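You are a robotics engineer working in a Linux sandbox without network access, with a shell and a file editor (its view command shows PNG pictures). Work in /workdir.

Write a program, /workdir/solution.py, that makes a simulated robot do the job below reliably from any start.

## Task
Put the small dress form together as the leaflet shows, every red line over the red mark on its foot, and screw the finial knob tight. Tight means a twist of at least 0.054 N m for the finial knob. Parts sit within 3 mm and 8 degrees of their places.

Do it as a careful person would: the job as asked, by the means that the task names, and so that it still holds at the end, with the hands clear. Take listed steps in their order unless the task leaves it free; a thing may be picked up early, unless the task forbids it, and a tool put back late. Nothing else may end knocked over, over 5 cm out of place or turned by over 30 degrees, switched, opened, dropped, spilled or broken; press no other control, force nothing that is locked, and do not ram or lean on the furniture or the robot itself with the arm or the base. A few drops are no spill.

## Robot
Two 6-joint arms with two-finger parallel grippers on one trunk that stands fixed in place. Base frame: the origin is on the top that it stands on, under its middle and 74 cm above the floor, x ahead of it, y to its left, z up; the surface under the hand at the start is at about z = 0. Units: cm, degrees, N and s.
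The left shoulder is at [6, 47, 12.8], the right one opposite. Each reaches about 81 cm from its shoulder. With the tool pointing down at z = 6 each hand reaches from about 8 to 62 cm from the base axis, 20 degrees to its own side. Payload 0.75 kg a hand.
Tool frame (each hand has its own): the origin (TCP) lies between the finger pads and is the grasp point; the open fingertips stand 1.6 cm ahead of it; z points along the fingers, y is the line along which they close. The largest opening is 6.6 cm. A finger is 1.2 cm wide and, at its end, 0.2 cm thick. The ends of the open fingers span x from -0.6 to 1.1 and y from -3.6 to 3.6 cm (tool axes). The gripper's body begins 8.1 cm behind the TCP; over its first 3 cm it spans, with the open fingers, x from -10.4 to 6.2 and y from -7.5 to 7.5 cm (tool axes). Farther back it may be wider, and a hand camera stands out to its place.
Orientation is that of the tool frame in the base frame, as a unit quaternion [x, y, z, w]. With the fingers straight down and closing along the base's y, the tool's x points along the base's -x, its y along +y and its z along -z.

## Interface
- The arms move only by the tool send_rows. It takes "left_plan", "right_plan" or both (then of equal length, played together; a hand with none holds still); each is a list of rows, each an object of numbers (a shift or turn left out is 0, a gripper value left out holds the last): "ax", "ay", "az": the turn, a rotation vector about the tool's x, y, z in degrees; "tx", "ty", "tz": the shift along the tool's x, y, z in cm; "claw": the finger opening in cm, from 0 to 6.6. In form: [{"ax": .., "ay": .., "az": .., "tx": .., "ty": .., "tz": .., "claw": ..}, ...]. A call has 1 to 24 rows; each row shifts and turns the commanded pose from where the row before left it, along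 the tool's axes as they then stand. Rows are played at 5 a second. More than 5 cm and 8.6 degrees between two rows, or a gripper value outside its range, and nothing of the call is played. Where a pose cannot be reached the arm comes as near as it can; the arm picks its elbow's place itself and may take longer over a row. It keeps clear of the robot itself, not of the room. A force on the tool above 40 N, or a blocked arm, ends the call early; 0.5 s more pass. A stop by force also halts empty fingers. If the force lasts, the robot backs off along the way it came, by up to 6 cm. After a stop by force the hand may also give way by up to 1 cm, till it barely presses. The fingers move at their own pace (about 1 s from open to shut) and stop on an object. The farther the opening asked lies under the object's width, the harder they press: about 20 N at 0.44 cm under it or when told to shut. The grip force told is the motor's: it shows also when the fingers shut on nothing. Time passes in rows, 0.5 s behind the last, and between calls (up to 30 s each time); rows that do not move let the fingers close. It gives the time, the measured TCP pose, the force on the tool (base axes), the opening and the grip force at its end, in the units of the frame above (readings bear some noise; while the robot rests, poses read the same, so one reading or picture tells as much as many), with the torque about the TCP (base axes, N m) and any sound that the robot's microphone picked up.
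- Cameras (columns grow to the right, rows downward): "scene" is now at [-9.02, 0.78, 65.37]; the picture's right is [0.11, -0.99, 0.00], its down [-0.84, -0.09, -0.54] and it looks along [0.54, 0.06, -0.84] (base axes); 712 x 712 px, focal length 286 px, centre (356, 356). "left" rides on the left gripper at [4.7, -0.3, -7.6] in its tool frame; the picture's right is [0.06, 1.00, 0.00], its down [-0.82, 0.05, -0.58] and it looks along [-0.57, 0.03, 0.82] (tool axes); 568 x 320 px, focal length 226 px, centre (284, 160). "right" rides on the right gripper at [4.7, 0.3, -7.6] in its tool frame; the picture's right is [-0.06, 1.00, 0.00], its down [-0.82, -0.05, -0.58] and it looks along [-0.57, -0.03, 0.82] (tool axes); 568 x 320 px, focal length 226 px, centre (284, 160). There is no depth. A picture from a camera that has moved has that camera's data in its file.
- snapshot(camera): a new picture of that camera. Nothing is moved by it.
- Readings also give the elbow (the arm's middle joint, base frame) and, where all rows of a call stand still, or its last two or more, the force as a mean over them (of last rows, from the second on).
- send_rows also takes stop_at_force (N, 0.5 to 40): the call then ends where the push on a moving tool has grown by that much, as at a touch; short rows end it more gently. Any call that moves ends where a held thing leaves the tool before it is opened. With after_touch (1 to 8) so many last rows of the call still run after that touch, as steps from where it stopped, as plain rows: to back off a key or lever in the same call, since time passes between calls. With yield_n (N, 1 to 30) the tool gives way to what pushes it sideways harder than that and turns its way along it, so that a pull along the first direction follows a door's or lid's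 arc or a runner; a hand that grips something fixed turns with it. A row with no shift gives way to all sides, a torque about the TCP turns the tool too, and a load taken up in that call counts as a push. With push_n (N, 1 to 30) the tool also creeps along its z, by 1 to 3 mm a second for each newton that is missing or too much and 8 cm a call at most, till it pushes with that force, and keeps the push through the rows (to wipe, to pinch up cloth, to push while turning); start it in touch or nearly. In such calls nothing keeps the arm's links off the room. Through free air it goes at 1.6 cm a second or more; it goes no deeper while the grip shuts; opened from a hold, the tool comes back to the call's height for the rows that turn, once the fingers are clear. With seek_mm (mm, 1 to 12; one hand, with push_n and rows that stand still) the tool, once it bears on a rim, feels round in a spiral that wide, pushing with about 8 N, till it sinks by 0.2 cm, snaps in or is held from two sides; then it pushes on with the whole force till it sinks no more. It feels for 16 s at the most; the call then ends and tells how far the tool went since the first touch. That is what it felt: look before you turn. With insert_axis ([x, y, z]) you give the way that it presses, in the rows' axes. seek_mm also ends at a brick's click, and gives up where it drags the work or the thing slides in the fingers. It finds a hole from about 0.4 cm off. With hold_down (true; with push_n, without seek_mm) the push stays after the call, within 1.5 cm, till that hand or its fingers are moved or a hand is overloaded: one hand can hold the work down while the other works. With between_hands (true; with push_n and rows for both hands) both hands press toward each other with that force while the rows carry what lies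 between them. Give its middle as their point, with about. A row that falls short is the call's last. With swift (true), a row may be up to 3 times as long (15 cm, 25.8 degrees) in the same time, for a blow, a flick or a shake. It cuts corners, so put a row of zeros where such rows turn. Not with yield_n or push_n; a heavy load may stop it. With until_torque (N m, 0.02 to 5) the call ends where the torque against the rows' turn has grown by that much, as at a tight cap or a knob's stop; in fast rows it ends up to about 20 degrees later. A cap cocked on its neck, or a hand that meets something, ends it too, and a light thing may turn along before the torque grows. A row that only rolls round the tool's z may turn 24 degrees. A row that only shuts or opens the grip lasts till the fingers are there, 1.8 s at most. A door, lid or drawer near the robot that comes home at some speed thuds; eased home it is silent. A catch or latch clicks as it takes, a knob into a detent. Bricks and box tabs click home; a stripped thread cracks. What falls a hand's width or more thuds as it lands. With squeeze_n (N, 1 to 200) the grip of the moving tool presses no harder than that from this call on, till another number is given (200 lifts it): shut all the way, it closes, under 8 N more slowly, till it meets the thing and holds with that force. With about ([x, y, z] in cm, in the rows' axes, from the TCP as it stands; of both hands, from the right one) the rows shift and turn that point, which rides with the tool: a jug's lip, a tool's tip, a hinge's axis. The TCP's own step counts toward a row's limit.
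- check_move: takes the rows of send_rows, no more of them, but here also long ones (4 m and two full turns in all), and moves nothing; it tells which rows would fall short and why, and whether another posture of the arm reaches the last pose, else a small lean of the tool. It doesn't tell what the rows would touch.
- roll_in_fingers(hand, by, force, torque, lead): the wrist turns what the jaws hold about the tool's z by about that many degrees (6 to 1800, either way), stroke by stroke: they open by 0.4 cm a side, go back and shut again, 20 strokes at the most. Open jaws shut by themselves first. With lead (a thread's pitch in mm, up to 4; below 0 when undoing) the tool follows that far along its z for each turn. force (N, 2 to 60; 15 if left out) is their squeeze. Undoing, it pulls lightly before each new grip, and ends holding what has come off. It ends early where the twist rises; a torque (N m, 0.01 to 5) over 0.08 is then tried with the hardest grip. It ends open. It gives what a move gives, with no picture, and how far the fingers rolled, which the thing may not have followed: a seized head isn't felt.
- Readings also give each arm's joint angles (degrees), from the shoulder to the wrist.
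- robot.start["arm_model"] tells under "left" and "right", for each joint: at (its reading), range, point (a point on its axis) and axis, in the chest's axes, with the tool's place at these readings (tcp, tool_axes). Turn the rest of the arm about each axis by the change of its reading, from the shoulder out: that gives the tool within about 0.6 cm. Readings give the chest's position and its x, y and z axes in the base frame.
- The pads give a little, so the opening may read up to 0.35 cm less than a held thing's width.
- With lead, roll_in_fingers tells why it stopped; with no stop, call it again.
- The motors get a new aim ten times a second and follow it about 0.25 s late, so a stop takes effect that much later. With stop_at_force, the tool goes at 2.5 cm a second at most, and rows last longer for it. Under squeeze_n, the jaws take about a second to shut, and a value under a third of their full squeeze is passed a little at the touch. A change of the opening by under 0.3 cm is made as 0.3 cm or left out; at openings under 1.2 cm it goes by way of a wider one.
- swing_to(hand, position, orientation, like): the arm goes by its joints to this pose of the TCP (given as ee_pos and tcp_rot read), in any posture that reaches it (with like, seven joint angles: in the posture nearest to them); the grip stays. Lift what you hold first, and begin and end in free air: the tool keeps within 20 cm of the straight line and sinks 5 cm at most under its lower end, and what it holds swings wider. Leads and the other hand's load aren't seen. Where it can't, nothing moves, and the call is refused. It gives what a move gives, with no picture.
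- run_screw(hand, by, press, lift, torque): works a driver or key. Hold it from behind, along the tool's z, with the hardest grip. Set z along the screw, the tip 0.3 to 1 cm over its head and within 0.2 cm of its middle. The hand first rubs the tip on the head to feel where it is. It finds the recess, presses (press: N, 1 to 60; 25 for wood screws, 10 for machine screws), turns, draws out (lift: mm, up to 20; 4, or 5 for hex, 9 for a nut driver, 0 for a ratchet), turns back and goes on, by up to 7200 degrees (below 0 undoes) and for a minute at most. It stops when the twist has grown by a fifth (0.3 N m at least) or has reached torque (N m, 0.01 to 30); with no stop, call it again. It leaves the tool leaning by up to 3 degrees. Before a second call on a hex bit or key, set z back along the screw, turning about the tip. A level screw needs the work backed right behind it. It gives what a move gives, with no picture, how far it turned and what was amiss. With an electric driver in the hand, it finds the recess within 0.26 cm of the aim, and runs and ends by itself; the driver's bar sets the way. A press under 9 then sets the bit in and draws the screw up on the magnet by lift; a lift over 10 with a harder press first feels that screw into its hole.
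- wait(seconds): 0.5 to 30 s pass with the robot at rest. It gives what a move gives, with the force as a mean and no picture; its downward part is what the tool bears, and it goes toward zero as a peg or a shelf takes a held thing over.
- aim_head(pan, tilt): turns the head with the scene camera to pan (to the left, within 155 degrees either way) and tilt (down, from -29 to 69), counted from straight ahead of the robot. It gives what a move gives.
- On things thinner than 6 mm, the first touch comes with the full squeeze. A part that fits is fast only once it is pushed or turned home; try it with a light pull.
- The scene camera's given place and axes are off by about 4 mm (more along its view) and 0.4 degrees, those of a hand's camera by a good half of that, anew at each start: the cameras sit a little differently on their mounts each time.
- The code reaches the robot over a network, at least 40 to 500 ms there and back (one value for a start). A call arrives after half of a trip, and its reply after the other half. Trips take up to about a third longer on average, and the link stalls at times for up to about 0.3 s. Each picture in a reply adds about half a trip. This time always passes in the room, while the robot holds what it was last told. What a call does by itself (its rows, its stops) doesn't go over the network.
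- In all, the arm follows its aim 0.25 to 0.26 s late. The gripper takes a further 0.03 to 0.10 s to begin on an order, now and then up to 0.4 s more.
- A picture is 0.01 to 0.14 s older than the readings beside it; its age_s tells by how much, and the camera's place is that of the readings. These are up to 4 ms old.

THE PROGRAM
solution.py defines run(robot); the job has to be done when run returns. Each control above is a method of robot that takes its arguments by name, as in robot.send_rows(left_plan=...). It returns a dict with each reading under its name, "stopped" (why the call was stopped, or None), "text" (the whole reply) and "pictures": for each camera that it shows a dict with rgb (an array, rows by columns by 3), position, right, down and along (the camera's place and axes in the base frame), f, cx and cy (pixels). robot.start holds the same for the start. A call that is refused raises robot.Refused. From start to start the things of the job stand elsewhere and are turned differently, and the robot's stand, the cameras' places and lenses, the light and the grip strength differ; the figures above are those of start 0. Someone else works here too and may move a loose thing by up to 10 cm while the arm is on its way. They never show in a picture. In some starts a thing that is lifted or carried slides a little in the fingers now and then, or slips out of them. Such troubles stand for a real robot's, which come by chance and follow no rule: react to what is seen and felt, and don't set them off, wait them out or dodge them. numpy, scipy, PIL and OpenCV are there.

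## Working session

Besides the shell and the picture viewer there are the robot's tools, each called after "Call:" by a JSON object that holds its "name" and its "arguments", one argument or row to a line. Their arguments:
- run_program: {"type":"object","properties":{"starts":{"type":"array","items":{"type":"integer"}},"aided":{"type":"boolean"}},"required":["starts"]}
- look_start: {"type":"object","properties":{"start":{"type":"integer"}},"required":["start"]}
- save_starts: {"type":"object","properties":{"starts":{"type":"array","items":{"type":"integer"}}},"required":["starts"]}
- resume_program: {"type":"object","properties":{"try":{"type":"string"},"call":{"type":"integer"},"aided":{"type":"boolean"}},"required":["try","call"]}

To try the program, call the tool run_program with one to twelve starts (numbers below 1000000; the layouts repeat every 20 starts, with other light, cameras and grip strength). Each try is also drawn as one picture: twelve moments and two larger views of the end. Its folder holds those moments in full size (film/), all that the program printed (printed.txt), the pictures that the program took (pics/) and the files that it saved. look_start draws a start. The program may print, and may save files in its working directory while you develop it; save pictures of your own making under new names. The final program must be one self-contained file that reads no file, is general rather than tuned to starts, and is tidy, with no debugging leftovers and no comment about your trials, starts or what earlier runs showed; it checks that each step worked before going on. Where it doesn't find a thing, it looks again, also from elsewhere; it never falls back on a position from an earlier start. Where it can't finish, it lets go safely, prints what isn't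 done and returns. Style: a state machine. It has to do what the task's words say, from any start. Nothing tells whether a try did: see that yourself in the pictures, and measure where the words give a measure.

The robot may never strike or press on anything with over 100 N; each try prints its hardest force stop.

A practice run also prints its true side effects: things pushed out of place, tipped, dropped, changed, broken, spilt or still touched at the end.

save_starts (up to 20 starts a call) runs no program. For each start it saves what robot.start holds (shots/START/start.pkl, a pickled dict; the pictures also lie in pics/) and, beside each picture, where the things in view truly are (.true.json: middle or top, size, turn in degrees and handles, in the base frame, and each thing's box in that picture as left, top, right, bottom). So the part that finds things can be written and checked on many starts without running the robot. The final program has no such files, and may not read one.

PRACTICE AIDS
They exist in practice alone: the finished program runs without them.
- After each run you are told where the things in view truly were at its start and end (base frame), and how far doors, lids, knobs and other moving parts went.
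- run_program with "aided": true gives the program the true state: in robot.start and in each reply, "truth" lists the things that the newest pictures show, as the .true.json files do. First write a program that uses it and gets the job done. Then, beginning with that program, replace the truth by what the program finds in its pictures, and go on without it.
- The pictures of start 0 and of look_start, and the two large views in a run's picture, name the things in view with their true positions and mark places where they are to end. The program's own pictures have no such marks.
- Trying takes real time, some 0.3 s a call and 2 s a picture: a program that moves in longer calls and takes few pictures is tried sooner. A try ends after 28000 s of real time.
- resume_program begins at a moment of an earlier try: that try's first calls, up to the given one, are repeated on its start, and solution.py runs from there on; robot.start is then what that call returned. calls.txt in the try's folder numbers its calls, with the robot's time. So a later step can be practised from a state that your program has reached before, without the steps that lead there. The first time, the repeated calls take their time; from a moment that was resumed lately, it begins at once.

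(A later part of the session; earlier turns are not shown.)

```bash
cd /workdir && cat src/h_rig.py src/i_search.py
```

```text
# ----------------------------------------------------------------------------
# The robot in its room: readings, looks, free space
# ----------------------------------------------------------------------------

TRAVEL_MARGIN = 1.5
PARKED = {"left": np.array([-15.0, 0, 88, 0, 80, 0]), "right": np.array([15.0, 0, 88, 0, 80, 0])}


class Rig:
    def __init__(self, robot):
        self.robot, self.belief = robot, Belief()
        self.arms = {side: Arm(self, side) for side in SIDES}
        self.found = set()  # the parts whose places are known
        self.rough = set()  # those of them that have only been seen from afar
        self.built = []  # the parts that are in their places
        self.aligned = set()  # the arms whose cameras have seen the grid
        self.rng = np.random.default_rng(0)
        self.read(robot.start)
        pictures = robot.start["pictures"]
        self.gains = {name: colour_gains(picture["rgb"]) for name, picture in pictures.items()}
        self.mounts = {}
        for side in SIDES:
            told = View(pictures[side], self.gains[side]).told
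            self.mounts[side] = inverse(tool_reading(robot.start, side)) @ told
            self.belief.reset(side + " camera", self.mounts[side], spread(0.25, 0.25), side)

    @property
    def missing(self):
        return [name for name in ORDER if name not in self.found]

    @property
    def loose(self):
        return {name for name in self.found if self.belief.parents[name] == "board"}

    def note(self, name, place, doubt):
        """Takes a part to lie at about this place in the board's frame."""
        self.belief.reset(name, place, doubt, "board")
        self.found.add(name)
        self.rough.add(name)

    def forget(self, name):
        self.found.discard(name)
        self.rough.discard(name)

    def other(self, arm):
        return self.arms[SIDES[arm.side == SIDES[0]]]

    def read(self, reply):
        for side, arm in self.arms.items():
            self.belief.read_joints(side, joints_for(side, tool_reading(reply, side)))
            arm.opening = reply[side + "_width"]

    def call(self, control, **arguments):
        try:
            reply = getattr(self.robot, control)(**arguments)
        except self.robot.Refused as refusal:
            raise Trouble(f"{control} was refused: {refusal}") from refusal
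        if "left_ee_pos" in reply:
            self.read(reply)
        return reply

    # Looking

    def snapshot(self, camera):
        view = View(self.call("snapshot", camera=camera)["pictures"][camera], self.gains[camera])
        view.camera = camera + " camera"
        if camera in SIDES:
            self.belief.read_joints(camera, joints_for(camera, view.told @ inverse(self.mounts[camera])))
        return view

    def cover_hands(self, view):
        height, width = view.covered.shape
        for side, arm in self.arms.items():
            tool = self.belief.place(side, view.camera)
            for sign in (1, -1):
                corners = finger_corners(arm.opening, sign)
                if view.camera == side + " camera":
                    spots = view.project(carry(tool, corners))
                    root = spots[3] + (spots[4] - spots[3]) * (height - spots[3, 1]) / (spots[4, 1] - spots[3, 1])
                    edge = width * (sign > 0)
                    view.cover(np.r_[spots[1:4], [root, (edge, height), (edge, 0.39 * height)]], 2)
                    continue
                knuckle = itertools.product((-2.7, 2.9), sign * (arm.opening / 2 + np.array([0.6, 3.0])), (-5.5, -9))
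                points = carry(tool, np.r_[corners, corners[3:] + (0, sign * 0.2, 0), list(knuckle)])
                if (points[:, 2] > 1).all():
                    view.cover(view.project(points), 1)

    def backdrop(self, view):
        """The pixels taken up by the leaflet and the robot."""
        mask = np.zeros_like(view.covered)
        face = np.array([(1.02 * x, 0, z) for x, z in LEAFLET_CORNERS]) - 0.5 * UP
        stand = [(x, 20, 0) for x in LEAFLET_CORNERS[:2, 0]]
        corners = np.r_[carry(turn(0, -LEAFLET_LEAN), face), stand]
        points = np.concatenate([np.linspace(a, b, 12) for a, b in itertools.combinations(corners, 2)])
        points = carry(self.belief.place("leaflet", view.camera), points)
        if (points[:, 2] > 2).any():
            cv2.fillConvexPoly(mask, cv2.convexHull(view.project(points[points[:, 2] > 2]).astype(np.int32)), 1)
        balls = [(0, 0, z, 7) for z in (0, 5, 10)]
        for side, arm in self.arms.items():
            balls += [(*SHOULDERS[side][:2], z, radius) for z, radius in ((0, 12.5), (6, 9), (12, 8))]
            if view.camera != side + " camera":
                middles, radii = arm.balls(arm.joints)
                balls += list(np.c_[middles, radii + 1.2])
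        balls = np.array(balls)
        middles = carry(inverse(self.belief.place(view.camera)), balls[:, :3])
        for middle, radius in zip(middles, balls[:, 3]):
            if middle[2] > radius + 1:
                rim = middle + ring(radius, 0)[::6] @ np.linalg.svd(middle[None])[2][::-1]
                cv2.fillConvexPoly(mask, cv2.convexHull(view.project(rim).astype(np.int32)), 1)
        return mask > 0

    def look(self, camera):
        """A picture; a hand camera's pose is set right by the board's grid."""
        view = self.snapshot(camera)
        if camera in SIDES:
            self.cover_hands(view)
            if self.read_grid(view):
                self.aligned.add(camera)
        return view

    def read_grid(self, view, least=0.3):
        """Fits the grid; the board's blue outline tells which of its squares is which."""
        expected, covariance = self.belief.expect("board", view.camera)
        fit = view.fit(BOARD, expected, covariance, self.bodies(view))
        if fit is None or fit.support.sum() < 30 or fit.share() < least:
            return False
        rows, columns = 8 * np.argwhere(view.covered[::8, ::8] == 0).T
        blue = blueness(view.tone[rows, columns]) > BLUE

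        def unlikeliness(place):
            inside = beyond_board(view.ground(inverse(place), np.c_[columns, rows], BOARD_SIZE[2])) < 0
            step = offset(place, expected)
            return 0.3 * (inside != blue).sum() + 0.5 * step @ np.linalg.solve(covariance, step)

        squares = itertools.product((0, -GRID, GRID), repeat=2)
        place = min((fit.pose @ shift(x, y) for x, y in squares), key=unlikeliness)
        if norm(offset(place, fit.pose)) > 1:
            fit = view.fit(BOARD, place, covariance / 25, self.bodies(view))
        if fit:
            self.belief.absorb("board", view.camera, fit, spread(0.01, 0.03))
        return fit is not None

    def find_board(self, view):
        blue = cv2.morphologyEx((blueness(view.tone) > BLUE).astype(np.uint8), cv2.MORPH_OPEN, np.ones((3, 3)))
        outlines = cv2.findContours(blue, cv2.RETR_EXTERNAL, cv2.CHAIN_APPROX_NONE)[0]
        if not outlines:
            return False
        outline = view.ground(view.told, max(outlines, key=cv2.contourArea)[:, 0], BOARD_SIZE[2])
        middle, size, angle = cv2.minAreaRect(outline[:, :2].astype(np.float32))
        if abs(np.sort(size)[::-1] - BOARD_SIZE[:2]).max() > 4:
            return False
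        yaw = wrap(angle + 90 * (size[0] > size[1]), 180) - 90
        self.belief.reset(view.camera, view.told, spread(0.45, 0.4))
        self.belief.reset("board", shift(*middle) @ turn(2, yaw), spread((0.7, 0.7, 0.01), (0.05, 0.05, 1)))
        return self.read_grid(view, 0.18)

    def find_leaflet(self, view):
        """Looks for it behind the board. If it isn't made out, it is taken to stand right at the edge."""
        board, back = self.belief.place("board"), inverse(self.belief.place(view.camera))
        edge = board @ shift(y=BOARD_SIZE[1] / 2)
        doubt = axes_of(back) @ spread((1, 1.2, 0.3), (0.5, 0.5, 3)) @ axes_of(back).T
        fits = [view.fit(LEAFLET, back @ edge @ shift(x, y), doubt) for x in range(-15, 16, 3) for y in (1, 3.5, 6, 8.5)]
        fit = max(filter(None, fits), key=lambda fit: fit.share(DARK_LINE, CREASE), default=None)
        seen = fit is not None and fit.share(DARK_LINE, CREASE) > 0.3
        place = levelled(inverse(back) @ fit.pose) if seen else edge
        place[2, 3] = 0
        self.belief.reset("leaflet", place, spread(0.5, 0.5))
        return seen

    def bodies(self, view, but=None):
        return [(KIT[name].shape, self.belief.place(name, view.camera))
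                for name in ORDER if name in self.found and name != but]

    def match(self, view, name):
        return view.fit(KIT[name].shape, *self.belief.expect(name, view.camera), self.bodies(view, name))

    def measure(self, view, name, least=0.5):
        """Updates a part's pose from a picture; tells whether it was seen where expected."""
        fit = self.match(view, name)
        if fit is None or fit.share() < least:
            return False
        self.take_in(view, name, fit)
        return True

    def take_in(self, view, name, fit):
        floor = spread(0.015, 0.2)
        sight = carry(fit.pose, KIT[name].middle)
        floor[:3, :3] += 0.012 ** 2 * np.outer(sight, sight)
        self.belief.absorb(name, view.camera, fit, floor)

    def check_places(self, view, names):
        """Forgets those of these parts that the picture shows to be gone; gives those it can't tell of."""
        search = Search(self, view, self.found - self.loose)
        verdicts = {name: search.standing(name, self.belief.place(name, "board")) for name in names}
        for name in names:
            if verdicts[name] is False:
                self.forget(name)
        return {name for name in names if verdicts[name] is None}

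    def sight(self, view):
        """Notes the missing parts that the picture shows; tells whether there are any."""
        sightings = Search(self, view, self.found).sightings(self.missing)
        for sighting in sightings:
            self.note(sighting.name, sighting.place, lying_doubt(sighting.name, sighting.place))
        return bool(sightings)

    def measure_fingers(self, side):
        view = self.snapshot(side)
        shape = fingers_shape(self.arms[side].opening)
        fit = view.fit(shape, *self.belief.expect(side, view.camera))
        if fit is None or fit.share() < 0.6:
            return False
        self.belief.absorb(side, view.camera, fit, spread(0.03, 0.5))
        return True

    # Free space

    def room_distance(self, points):
        """How far points are from the table, board, leaflet, camera mast and walls."""
        on_board = carry(inverse(self.belief.place("board")), points)
        beyond = abs(on_board - UP * BOARD_SIZE / 2) - BOARD_SIZE / 2
        board = norm(np.maximum(beyond, 0)) + np.minimum(beyond[..., 2], 0)
        x, y, z = np.moveaxis(carry(inverse(self.belief.place("leaflet")), points), -1, 0)
        leaflet = np.maximum.reduce([abs(x) - 21, z - 27, 0.45 * z - 0.89 * y])
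        mast = norm(points[..., :2]) - np.where(points[..., 2] < 12, 6.5, 4)
        walls = np.minimum(62 - abs(points[..., 1]), points[..., 0] + 12)
        return np.minimum.reduce([points[..., 2], board, leaflet, mast, walls])

    def distance(self, points, ignore=()):
        """How far points are from the room and from the parts that no hand holds."""
        gaps = self.room_distance(points)
        for name in self.found - {*(arm.held for arm in self.arms.values()), *ignore}:
            local = carry(inverse(self.belief.place(name)), points)
            near = norm(local) < 16
            gaps[near] = np.minimum(gaps[near], KIT[name].shape.distance(local[near]))
        return gaps

    def clearance(self, arm, joints, opening=None, ignore=(), other_joints=None):
        """The least gap between the arm at each of these joint angles and all else."""
        middles, radii = arm.balls(joints, opening)
        gaps, other = self.distance(middles, ignore), self.other(arm)
        for shoulder in SHOULDERS.values():
            base = np.maximum(norm(middles[..., 10:, :2] - shoulder[:2]) - 10, middles[..., 10:, 2] - 17)
            gaps[..., 10:] = np.minimum(gaps[..., 10:], base)
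        theirs, their_radii = other.balls(other.joints if other_joints is None else other_joints)
        apart = cdist(middles.reshape(-1, 3), theirs) - their_radii - 1
        return (np.minimum(gaps, apart.min(1).reshape(gaps.shape)) - radii).min(-1)

    def safe_height(self):
        """Above this no loose part can be met, wherever it has been put."""
        return 7.8 if "column" in self.built else 10.0

    def raised(self, arm, joints):
        """Joint angles at the safe height over these, or the same where there is no need or room."""
        rise = self.safe_height() - arm.lowest(joints)
        if rise < 0.5:
            return joints
        tool = arm.frames(joints)[-1]
        inward = unit((SHOULDERS[arm.side] - tool[:3, 3]) * (1, 1, 0))
        for back in (0, 2, 4, 7, 10):
            higher = arm.joints_to(shift(*(rise * UP + back * inward)) @ tool)
            if joint_margin(higher) > -2 and abs(higher - joints).max() < 45 and self.clearance(arm, higher) > 0.7:
                return higher
        return joints

    def route(self, arm, goal):
        """Joint angles to stop at on a free way from the arm's place to goal."""
        ends = np.array([arm.joints, goal])
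        end_tools = arm.frames(ends)[-1]
        end_gaps = self.clearance(arm, ends)
        floor = min(self.safe_height(), *arm.lowest(ends)) - 1

        def free(joints):
            away = cdist(arm.frames(joints)[-1][:, :3, 3], end_tools[:, :3, 3])
            needed = np.minimum((end_gaps - 0.15 + 0.2 * away).min(1), TRAVEL_MARGIN)
            return (self.clearance(arm, joints) > needed) & (arm.lowest(joints) > floor)

        def passable(a, b):
            return free(np.linspace(a, b, 3 + int(abs(b - a).max() / 1.5))).all()

        if passable(*ends):
            return ends
        count = 300
        tools = arm.frames(ends[0] + np.clip(self.rng.uniform(-0.4, 1.4, (count, 1)), 0, 1) * (goal - ends[0]))[-1]
        tools[:, :3, 3] += self.rng.normal((0, 0, 1), 1, (count, 3)) * self.rng.uniform(2, 12, (count, 1))
        stops = arm.joints_to(tools)
        stops = stops[joint_margin(stops) > 0]
        stops = np.r_[ends, stops[free(stops)][:80]]
        lengths = cdist(stops, stops) + 8
        lengths[0, 1] = 0
        passed = set()
        for _ in range(250):
            before = dijkstra(lengths, indices=0, return_predecessors=True)[1]
            if before[1] < 0:
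                break
            way = [1]
            while way[0]:
                way.insert(0, before[way[0]])
            for leg in zip(way, way[1:]):
                if leg not in passed and not passable(*stops[list(leg)]):
                    lengths[leg] = lengths[leg[::-1]] = 0
                    break
                passed.add(leg)
            else:
                return stops[way]
        raise Trouble(f"no free way for the {arm.side} arm")

    def viewpoint(self, arm, target, slopes, distances, cost=None, other_joints=None, floor=0):
        """Joint angles from which the arm's camera has a free view of target, or None.

        slopes are the degrees by which it may look down; cost rates the azimuths it looks along.
        """
        mount = self.belief.values[arm.side + " camera"]
        options = np.array(list(itertools.product(np.arange(0, 360, 15.0), slopes, distances)))
        tools = []
        for azimuth, slope, distance in options:
            sight = (turn(2, azimuth) @ turn(1, slope))[:3, 0]
            tool = pointing(azimuth, 62 - slope)
            tools.append(shift(*(target - distance * sight - carry(tool, mount[:3, 3]))) @ tool)
        tools = np.array(tools)
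        joints = arm.joints_to(tools)
        costs = abs(joints - arm.joints).max(1) / 100 + abs(joints[:, 3]) / 200
        costs += abs(options[:, 1] - slopes[0]) / 20 + abs(options[:, 2] - distances[0]) / 6
        if cost:
            costs += cost(options[:, 0])
        other = self.other(arm)
        middles, radii = other.balls(other.joints if other_joints is None else other_joints)
        middles, radii = middles[radii > 1.6], radii[radii > 1.6]
        costs[(joint_margin(joints) < 2) | (arm.lowest(joints) < floor)] = np.inf
        for k in np.argsort(costs)[:np.isfinite(costs).sum()]:
            sight = between(carry(tools[k], mount[:3, 3]), target, 12)
            if (cdist(sight, middles) < radii + 0.5).any() or self.distance(sight[norm(sight - target) > 6]).min() < 0.7:
                continue
            if self.clearance(arm, joints[k], FULL_OPENING, other_joints=other_joints) > TRAVEL_MARGIN:
                return joints[k]
        return None
# ----------------------------------------------------------------------------
# Finding loose parts by their silhouettes
# ----------------------------------------------------------------------------

FINER = 4  # silhouettes are drawn at this many times the picture's scale
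SURFACE_KINDS = (OUTLINE, CREASE, DARK_LINE, RED_LINE)


@dataclass
class Sighting:
    name: str
    place: np.ndarray  # in the board's frame
    score: float  # the pixels that speak for it, less those against it
    area: float


@dataclass
class Match:
    name: str
    start: np.ndarray  # the rough place that the fit began at
    doubt: np.ndarray
    fit: Fit
    rating: float

    def differs(self, other):
        """Whether the other is more than the same pose again."""
        change = inverse(self.fit.pose) @ other.fit.pose
        symmetry = KIT[self.name].symmetry
        turned = symmetry < 4 and abs(wrap(yaw_of(change), 360 / symmetry)) > 30
        return other.name != self.name or tilt_of(change) > 25 or turned


def colour_gap(tone, colour):
    """How far tones are from a part's colour, in units of what light and shade make of it."""
    change = tone - np.log(np.add(colour, 25))
    return np.sqrt((blueness(change) / 0.08) ** 2 + (redness(change) / 0.035) ** 2 + (change.mean(-1) / 0.3) ** 2)


def table_likeness(view, region):
    """From 0 to 1, how much each pixel looks like the white table top round it."""
    white = region & (abs(blueness(view.tone)) < 0.15) & (view.tone.mean(2) > 4.75)
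    if white.any():
        white &= blueness(view.tone) > np.median(blueness(view.tone)[white]) - 0.03
    weights, size = white.astype(np.float32), (81, 81)
    change = view.tone - cv2.blur(view.tone * weights[..., None], size) / (cv2.blur(weights, size)[..., None] + 1e-6)
    return ramp(blueness(change), -0.085, -0.035) * ramp(change.mean(2), -0.45, -0.2)


class Search:
    """What a picture shows lying on the board and the table round it, besides the known parts."""

    def __init__(self, rig, view, known):
        self.view, self.camera = view, rig.belief.place(view.camera, "board")
        height, width = view.covered.shape
        pixels = np.dstack(np.meshgrid(np.arange(width), np.arange(height))).astype(float)
        top, ground = (view.ground(self.camera, pixels, z) for z in (BOARD_SIZE[2], 0))
        x, y, _ = np.moveaxis(carry(rig.belief.place("board"), ground), -1, 0)
        rim = 0.1 + 1.2 * norm(ground - self.camera[:3, 3]) / view.focal
        on_board = beyond_board(top) < -rim
        on_table = np.minimum(beyond_board(top), beyond_board(ground)) > rim
        in_reach = (x > 2) & (x < 66) & (abs(y) < 56) & (view.covered == 0) & ~rig.backdrop(view)
        blue = ramp(blueness(view.tone), 0.1, 0.24)
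        bare = np.where(on_board, blue, np.maximum(blue, table_likeness(view, on_table & in_reach)))
        self.bare = (bare * in_reach).astype(np.float32)
        self.filled = ((1 - bare) * in_reach * (on_board | on_table)).astype(np.float32)
        self.known = [(KIT[name].shape, rig.belief.place(name, view.camera)) for name in known]
        for name in known:
            self.explain(name, rig.belief.place(name, "board"))

    def silhouette(self, name, place):
        """A part's share of each pixel in a box round it, and the box's first corner."""
        spots = self.view.project(carry(inverse(self.camera) @ place, KIT[name].shape.hoops))
        corner = np.floor(spots.min((0, 1))).astype(int) - 1
        width, height = np.minimum(np.ceil(spots.max((0, 1))).astype(int) - corner + 2, 400)
        spots = np.rint((spots - corner + 0.5) * FINER - 0.5).astype(np.int32)
        mask = np.zeros((height * FINER, width * FINER), np.uint8)
        for band in np.concatenate([spots[:-1], spots[1:]], 1):
            cv2.fillConvexPoly(mask, cv2.convexHull(band), 255)
        return cv2.resize(mask, (width, height), interpolation=cv2.INTER_AREA) / np.float32(255), corner

    def explain(self, name, place):
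        """Gives the pixels of a known part no more weight for any other."""
        points = carry(inverse(self.camera) @ place, KIT[name].shape.skin)
        if points[:, 2].min() > 2:
            hull = cv2.convexHull(np.rint(self.view.project(points)).astype(np.int32))
            cv2.polylines(self.filled, [hull], True, 0, 2 + int(0.7 * self.view.focal / points[:, 2].mean()))
            cv2.fillConvexPoly(self.filled, hull, 0)

    def evidence(self, name):
        """For each pixel, from -1 to 1, whether it shows this part."""
        likeness = ramp(colour_gap(self.view.tone, KIT[name].colour), 4, 2)
        return (self.filled * (1.3 * likeness - 0.3) - self.bare).astype(np.float32)

    def scores(self, evidence, mask, corner, reach):
        """The evidence under a silhouette, for each shift by up to reach pixels."""
        size = mask.shape[::-1] + 2 * reach
        padded = cv2.warpAffine(evidence, np.c_[np.eye(2), reach - corner], tuple(map(int, size)))
        return cv2.matchTemplate(padded, mask, cv2.TM_CCORR)

    def scan(self, name, evidence, spot, reach):
        """The best place within reach pixels of spot for each posture of a part, best first."""
        part, sightings = KIT[name], []
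        for posture in part.postures:
            place = self.placed(part, posture, spot)
            mask, corner = self.silhouette(name, place)
            _, score, _, step = cv2.minMaxLoc(self.scores(evidence, mask, corner, reach))
            score *= 1 - oddness(posture)
            sightings.append(Sighting(name, self.placed(part, posture, spot + step - reach), score, mask.sum()))
        return sorted(sightings, key=lambda sighting: -sighting.score)

    def placed(self, part, posture, spot):
        """The posture on the board, or else on the table, with its middle seen at spot."""
        for level in (BOARD_SIZE[2], 0):
            middle = self.view.ground(self.camera, spot, level + carry(posture, part.middle)[2])
            if beyond_board(middle) < 0.6:
                break
        return shift(*middle[:2], level) @ posture

    def blobs(self):
        """Boxes (left, top, width, height, pixels) round what is not yet explained."""
        mask = cv2.morphologyEx((self.filled > 0.5).astype(np.uint8), cv2.MORPH_OPEN, np.ones((3, 3)))
        return [tuple(box) for box in cv2.connectedComponentsWithStats(mask)[2][1:] if box[4] >= 20]

    def sightings(self, names):
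        """Rough places of those of these parts that show, the most evident first."""
        names, found, scans = list(names), [], {}
        while names:
            blobs = self.blobs()
            for name in names:
                fresh = [blob for blob in blobs if (name, blob) not in scans]
                evidence = self.evidence(name) if fresh else None
                for blob in fresh:
                    scans[name, blob] = self.best_in(name, evidence, blob)
            options = [scans[name, blob] for name in names for blob in blobs if scans[name, blob]]
            if not options:
                break
            found.append(max(options, key=lambda sighting: sighting.score))
            names.remove(found[-1].name)
            self.explain(found[-1].name, found[-1].place)
        return found

    def best_in(self, name, evidence, blob):
        left, top, width, height, _ = blob
        spot = np.array([left + width // 2, top + height // 2], float)
        area = self.silhouette(name, self.placed(KIT[name], KIT[name].postures[0], spot))[0].sum()
        if np.maximum(evidence[top:top + height, left:left + width], 0).sum() < 0.25 * area:
            return None
        best = self.scan(name, evidence, spot, np.array([width, height]) // 2 + 2)[0]
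        return best if best.score > 0.22 * best.area else None

    def close_up(self, names, middle):
        """Fits of these parts to what lies near middle (board frame), the best rated first."""
        view, back = self.view, inverse(self.camera)
        middle = carry(back, middle)
        spot, reach = view.project(middle), np.full(2, int(2.2 * view.focal / middle[2]))
        evidence = {name: self.evidence(name) for name in names}
        options = sorted((sighting for name in names for sighting in self.scan(name, evidence[name], spot, reach)),
                         key=lambda sighting: -sighting.score)
        top, chosen, matches = options[0].score, [], []
        for option in options:
            kin = [other.place[:3, 2] @ option.place[:3, 2] for other in chosen if other.name == option.name]
            new = len(kin) < (16 if KIT[option.name].radius < 2 else 6) and max(kin, default=0) < 0.93
            if new and option.score > max(0.7 * top, 0.2 * option.area):
                chosen.append(option)
        for option in chosen:
            name, part = option.name, KIT[option.name]
            doubt = lying_doubt(name, option.place)
            for angle in part.spins(option.place):
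                start = option.place @ turn(2, angle)
                fit = view.fit(part.shape, back @ start, axes_of(back) @ doubt @ axes_of(back).T, self.known)
                if fit:
                    region = self.scores(evidence[name], *self.silhouette(name, self.camera @ fit.pose), 0 * reach)
                    rating = region.item() / top + fit.share(*SURFACE_KINDS) + fit.red_mark - oddness(start)
                    matches.append(Match(name, start, doubt, fit, rating))
        return sorted(matches, key=lambda match: -match.rating)

    def standing(self, name, place):
        """Whether a part is seen at its place: True, False, or None where the picture can't tell."""
        mask, corner = self.silhouette(name, place)
        middle = carry(inverse(self.camera) @ place, KIT[name].middle)
        if middle[2] < 6 or self.view.camera != "scene camera" and norm(middle) > 38:
            return None
        centimetre = self.view.focal / middle[2]
        reach = np.full(2, int(3 * centimetre))
        scores = self.scores(self.evidence(name), mask, corner, reach) / (mask.sum() + 1)
        here, (_, best, _, step) = scores[tuple(reach)], cv2.minMaxLoc(scores)
        if here < -0.35 or best > max(here + 0.3, 0.3) and norm(step - reach) > 1.2 * centimetre:
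            return False
        return True if here > 0.35 else None


def oddness(place):
    """A part is taken to stand upright unless it looks clearly otherwise."""
    return 0.08 * (tilt_of(place) > 45)


def lying_doubt(name, place):
    """The covariance of a rough place (board frame). Over the board's edge a part may be tilted."""
    beyond = beyond_board(carry(place, KIT[name].shape.skin))
    if beyond.min() < 0.3 and beyond.max() > 0.5:
        return spread((0.5, 0.5, 0.25), (6, 6, 9))
    return spread((0.4, 0.4, 0.03), (0.3, 0.3, 9)) if tilt_of(place) < 1 else spread((0.4, 0.4, 0.1), (6, 6, 9))
```

```bash
cd /workdir && cat dev/trace.py dev/x7.py dev/ov.py dev/replay.py build.sh; ls runs/018_start54 runs/018_start54/pics | head -60; python dev/ov.py 018_start54 10 46
```

```text
# ---- development tracing (not part of the final program) ----
import pickle as _pickle, time as _time, os as _os
np.set_printoptions(precision=2, suppress=True, linewidth=200)
_COL=[(0,255,0),(255,255,0),(0,255,255),(255,0,255),(255,255,255)]
def _short(n): return {'dress form foot':'foot','turned column':'column','finial knob':'knob','dress form work board':'board','dress form leaflet':'leaflet','hem cage':'hem cage'}.get(n,n.split()[0])
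class _T: n=0; log=[]; truth={}; clock=0; last=None
_call0=Rig.call
def _call(self,control,**kw):
    _T.n+=1
    r=_call0(self,control,**kw)
    _T.last=r
    if 'clock' in r: _T.clock=r['clock']
    for t in r.get('truth',[]) or []: _T.truth[_short(t['name'])]=t
    _T.log.append((control,kw,{k:v for k,v in r.items() if k!='pictures'}))
    txt=r.get('text','')
    if r.get('stopped') or control in('roll_in_fingers',) or 'sound' in r or 'short' in txt: print(f'  [{_T.n}] {control} ->',r.get('stopped'),'|',' '.join(l for l in txt.split('\n') if not l.startswith(('left_','right_','chest','head','clock')))[:500])
    return r
Rig.call=_call
def say(*a): print(f'[{_T.n} {_T.clock:.0f}s]',*a,flush=True)
_snap0=Rig.snapshot
def _snap(self,camera):
    v=_snap0(self,camera); v.n=_T.n; v.drawn=[]; return v
Rig.snapshot=_snap
def _overlay(view,name,fit):
    _os.makedirs('ov',exist_ok=True)
    view.drawn.append(fit); H,W=view.rgb.shape[:2]
    uv=np.vstack([view.project(f.marks.points) for f in view.drawn]); c=(uv.min(0)+uv.max(0))/2; r=max((uv.max(0)-uv.min(0)).max()/2+12,45)
    z=440/(2*r); M=np.array([[z,0,220-z*c[0]],[0,z,220-z*c[1]]])
    im=cv2.warpAffine((255*np.clip(view.rgb/230,0,1)**.7).astype(np.uint8),M,(440,440),flags=cv2.INTER_CUBIC)
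    for f in view.drawn:
        for p,k,s in zip(view.project(f.marks.points)*z+M[:,2],f.marks.kinds,f.support):
            cv2.circle(im,(int(round(p[0])),int(round(p[1]))),1,_COL[k] if s>.3 else (255,0,0),-1)
    if not view.camera.startswith('scene'): im=np.ascontiguousarray(im[::-1,::-1])
    cv2.putText(im,f'{view.n} {view.camera[0]} {name} {fit.share():.2f}',(4,16),0,.55,(255,255,0),1,cv2.LINE_AA)
    cv2.imwrite(f'ov/{view.n:04d}.jpg',im[:,:,::-1])
_match0=Rig.match
def _match(self,view,name):
    before=self.belief.place(name,view.camera); fit=_match0(self,view,name)
    if fit is None: print(f'  [{view.n}] {view.camera[0]} {name} not in view'); return fit
    cam=self.belief.place(view.camera)
    print(f'  [{view.n}] {view.camera[0]} {name} n={len(fit.support)} share={fit.share():.2f} moved={offset(cam@fit.pose,cam@before)}')
    _overlay(view,name,fit); return fit
Rig.match=_match
_drive0=Arm.drive
def _drive(self,path,*a,**k):
    _drive0(self,path,*a,**k)
    if TRACE_MOVES: print(f'  [{_T.n}] {self.side[0]} drive {len(path)} dq={self.joints-path[-1]} miss={offset(tool_at(self.side,self.joints),tool_at(self.side,path[-1]))[:3]} F={_T.last[self.side+"_contact_force"]}')
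Arm.drive=_drive
TRACE_MOVES=False
def true_pose(t):
    return shift(t['centre'][0],t['centre'][1],t['foot_top_z'][0])@turn(2,t['yaw'])
def dump_log(robot): _pickle.dump(_T.log,open('log.pkl','wb'))
def _wrap_states():
    for st in State:
        nm=st.name.lower()
        if hasattr(Job,nm):
            def f(self,_f=getattr(Job,nm),_n=st.name):
                t0=_time.process_time(); r=_f(self); m=self.move; extra=''
                if _n=='CHOOSE' and r is State.REACH: extra=f'{m.name} {m.arm.side} fits={m.fits} from {self.belief.place(m.name)[:2,3]} tilt {tilt_of(self.belief.place(m.name)):.0f} to {m.target[:2,3]} tilt {tilt_of(m.target):.0f} hand tilt {180-tilt_of(self.belief.place(m.name)@m.grip):.0f}/{180-tilt_of(m.target@m.grip):.0f}'
                if _n in('ALIGN','INSERT','RELEASE'): extra=f'{m.name} astray {self.astray(m.name)} sd {np.sqrt(np.diag(self.belief.expect(m.name,KIT[m.name].carrier)[1]))} F={_T.last.get(m.arm.side+"_contact_force")}'+(f' true {_T.truth[m.name]["centre"]} yaw {_T.truth[m.name]["yaw"]} tilt {_T.truth[m.name]["tilt"]}' if m.name in _T.truth else '')
                if _n in('SCREW','TIGHTEN','INSPECT','STRAIGHTEN'): extra=f'gap {self.astray("knob")[2]:.2f} free {np.mean(self.free_twists or [0]):.3f} twisted {np.array([self.twisted(n) for n in ORDER[2:7]]).round(1)} true {[int(wrap(_T.truth[n]["yaw"]-_T.truth["foot"]["yaw"],360/min(KIT[n].symmetry,4 if n!="knob" else 1))) for n in ORDER[1:] if n in _T.truth and "foot" in _T.truth]}'
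                if _n=='GRASP': extra=f'{m.name} w={m.arm.opening} inhand {offset(self.belief.values[m.name],inverse(m.grip))[:3]}'
                say(_n,'->',r.name,extra,f'cpu {_time.process_time()-t0:.1f}'); return r
            setattr(Job,nm,f)
_wrap_states()
_extra0=Job.extra_twist
def _extra(self):
    t=_extra0(self); say(f'  extra twist {t:.3f} at {self.builder.joints[5]:.0f} w={self.builder.opening}'); return t
Job.extra_twist=_extra
def _pack(job,state):
    rig=job.rig; d={}
    def conv(v):
        if isinstance(v,Arm): return ('arm',v.side)
        if isinstance(v,Move): return ('move',{k:conv(x) for k,x in v.__dict__.items()})
        if isinstance(v,Pinch): return ('pinch',[(n,i) for n in KIT for i,p in enumerate(KIT[n].pinches) if p is v][0])
        if isinstance(v,State): return ('state',v.name)
        return ('raw',v)
    return dict(state=state.name,belief=rig.belief.__dict__,arms={s:{k:v for k,v in a.__dict__.items() if k!='rig'} for s,a in rig.arms.items()},
        rig={k:v for k,v in rig.__dict__.items() if k not in('robot','belief','arms')},job={k:conv(v) for k,v in job.__dict__.items() if k not in('rig','belief')},n=_T.n,truth=_T.truth)
def checkpoint(job,state):
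    _os.makedirs('ck',exist_ok=True); _pickle.dump(_pack(job,state),open(f'ck/{_T.n:04d}_{state.name}.pkl','wb'))
def restore(robot,path):
    d=_pickle.load(open(path,'rb')); class_=type('R',(),{}); fake=class_(); fake.start=_pickle.load(open('/workdir/shots/0/start.pkl','rb'))
    job=Job(fake); rig=job.rig; rig.robot=robot; rig.belief.__dict__.update(d['belief']); rig.__dict__.update(d['rig'])
    for s,a in d['arms'].items(): rig.arms[s].__dict__.update(a)
    def conv(t):
        k,v=t
        if k=='arm': return rig.arms[v]
        if k=='move': return Move(**{a:conv(x) for a,x in v.items()})
        if k=='pinch': return KIT[v[0]].pinches[v[1]]
        if k=='state': return State[v]
        return v
    for k,t in d['job'].items(): setattr(job,k,conv(t))
    _T.n=d['n']; _T.truth=d['truth']; _T.last=robot.start
    return job,State[d['state']]
MAX_CALLS=1300
def _drive_states(job,state):
    n0=_T.n
    while state is not State.DONE and _T.n<n0+MAX_CALLS:
        checkpoint(job,state)
        state=job.step(state)
RESUME=None
def _examine_log(f=Search.close_up):
    def g(self,names,middle):
        ms=f(self,names,middle)
        if ms:
            m=ms[0]; lead=m.rating-max((o.rating for o in ms if m.differs(o)),default=0); P=self.camera@m.fit.pose
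            print(f'  [{self.view.n}] {self.view.camera[0]} close-up {m.name} share {m.fit.share(*SURFACE_KINDS):.2f} lead {lead:.2f} red {m.fit.red_mark:.2f} tilt {tilt_of(P):.0f}'); _overlay(self.view,m.name,m.fit)
        else: print(f'  [{self.view.n}] close-up nothing')
        return ms
    Search.close_up=g
_examine_log()
def _vs_truth(job):
    out=[]
    for n in ORDER:
        if n in job.rig.found and n in _T.truth and job.belief.parents[n]=='board':
            T=job.belief.place(n); t=_T.truth[n]; out.append(f"{n[:4]} d{norm(carry(T,KIT[n].middle)[:2]-t['centre'][:2]):.1f} t{tilt_of(T):.0f}/{t['tilt']}"+(f" y{wrap(yaw_of(T)-t['yaw'],360/KIT[n].symmetry):.0f}" if n not in('neck','knob') and t['tilt']<45 else ''))
    return ' | '.join(out)
_choose1=Job.choose
def _choose2(self):
    first=self.site is None and not self.rig.rough and not self.rig.missing
    if first: say('KNOWN',_vs_truth(self))
    return _choose1(self)
Job.choose=_choose2
def run(robot):
    import sys,contextlib,io,traceback
    if not RESUME: _pickle.dump(robot.start,open('start.pkl','wb'))
    job,state=restore(robot,RESUME) if RESUME else (Job(robot),State.WAKE)
    with open('trace.txt','w',buffering=1) as f, contextlib.redirect_stdout(f):
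        try: _drive_states(job,state); job.report()
        except Exception: traceback.print_exc(file=f)
    lines=open('trace.txt').read().split('\n'); notes=[l[:110] for l in lines if l and not l.startswith(('[','  ['))]
    print('\n'.join(notes[-8:])); say('built',len(job.rig.built)); dump_log(robot)
import sys,glob,cv2,numpy as np
sys.path.insert(0,'/workdir/dev'); from mont import mont
run=glob.glob(f'/workdir/runs/{sys.argv[1]}*')[0]; lo=int(sys.argv[2]); hi=int(sys.argv[3]); cols=int(sys.argv[4]) if len(sys.argv)>4 else 4
fs=[f for f in sorted(glob.glob(run+'/ov/*.jpg')) if lo<=int(f[-8:-4])<=hi]
sz=min(440,1400//cols)
mont([cv2.resize(cv2.imread(f)[:,:,::-1],(sz,sz),interpolation=cv2.INTER_AREA) for f in fs],cols,'/workdir/pics/ov.png'); print(len(fs))
# usage: replay.py RUN [solution file] [outdir]: feeds the recorded replies of a whole run to a program
import sys,os,pickle,json,glob,cv2,numpy as np
run=glob.glob('/workdir/runs/'+sys.argv[1])[0]; sol=sys.argv[2] if len(sys.argv)>2 else run+'/solution.py'; out=sys.argv[3] if len(sys.argv)>3 else '/tmp/rp'
os.makedirs(out,exist_ok=True); os.chdir(out)
def _lp(path):
    p=json.load(open(path[:-4]+'.json')); p['rgb']=cv2.imread(path)[:,:,::-1].copy(); return p
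_log=pickle.load(open(run+'/log.pkl','rb'))
_fs=[f for f in sorted(glob.glob(run+'/pics/*.png'),key=lambda f:int(os.path.basename(f).split('_')[0])) if not os.path.basename(f).startswith('000')]
class Replay:
    class Refused(Exception): pass
    def __init__(s):
        s.i=s.k=0; s.off=False
        if os.path.exists(run+'/start.pkl'): s.start=pickle.load(open(run+'/start.pkl','rb'))
        else:
            n=run.split('start')[-1]; s.start=pickle.load(open(f'/workdir/shots/{n}/start.pkl','rb')); j=json.load(open(f'/workdir/shots/{n}/pics/000_scene.true.json')); s.start['truth']=j if isinstance(j,list) else j['things']
    def __getattr__(s,name):
        def f(**kw):
            if s.i>=len(_log): raise SystemExit('end of the record')
            c,k,r=_log[s.i]; s.i+=1
            if c!=name: raise SystemExit(f'call {s.i}: {name} instead of {c}')
            if not s.off and str(k)!=str(kw): s.off=True; print('*** arguments differ from call',s.i)
            r=dict(r)
            if c=='snapshot': r['pictures']={k['camera']:_lp(_fs[s.k])}; s.k+=1
            return r
        return f
_g={'__name__':'sol'}; exec(compile(open(sol).read(),sol,'exec'),_g); _g['run'](Replay())
#!/bin/bash
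# usage: build.sh [extra dev files]
cd /workdir
python - "$@" <<'P'
import glob,sys
parts=[open(f).read().strip('\n') for f in sorted(glob.glob('src/[a-z]_*.py'))+sys.argv[1:]]
open('solution.py','w').write('\n\n\n'.join(parts)+'\n')
P
python -c "import ast;ast.parse(open('solution.py').read())"
runs/018_start54:
calls.txt
ck
film
film.png
log.pkl
ov
pics
printed.txt
solution.py
start.pkl
trace.txt

runs/018_start54/pics:
000_left.json
000_left.png
000_right.json
000_right.png
000_scene.json
000_scene.png
001_left.json
001_left.png
005_right.json
005_right.png
010_scene.json
010_scene.png
011_left.json
011_left.png
012_right.json
012_right.png
013_scene.json
013_scene.png
017_left.json
017_left.png
020_left.json
020_left.png
024_left.json
024_left.png
027_left.json
027_left.png
030_left.json
030_left.png
033_left.json
033_left.png
036_left.json
036_left.png
042_right.json
042_right.png
044_right.json
044_right.png
047_right.json
047_right.png
049_right.json
049_right.png
052_scene.json
052_scene.png
056_left.json
056_left.png
058_left.json
058_left.png
9
```

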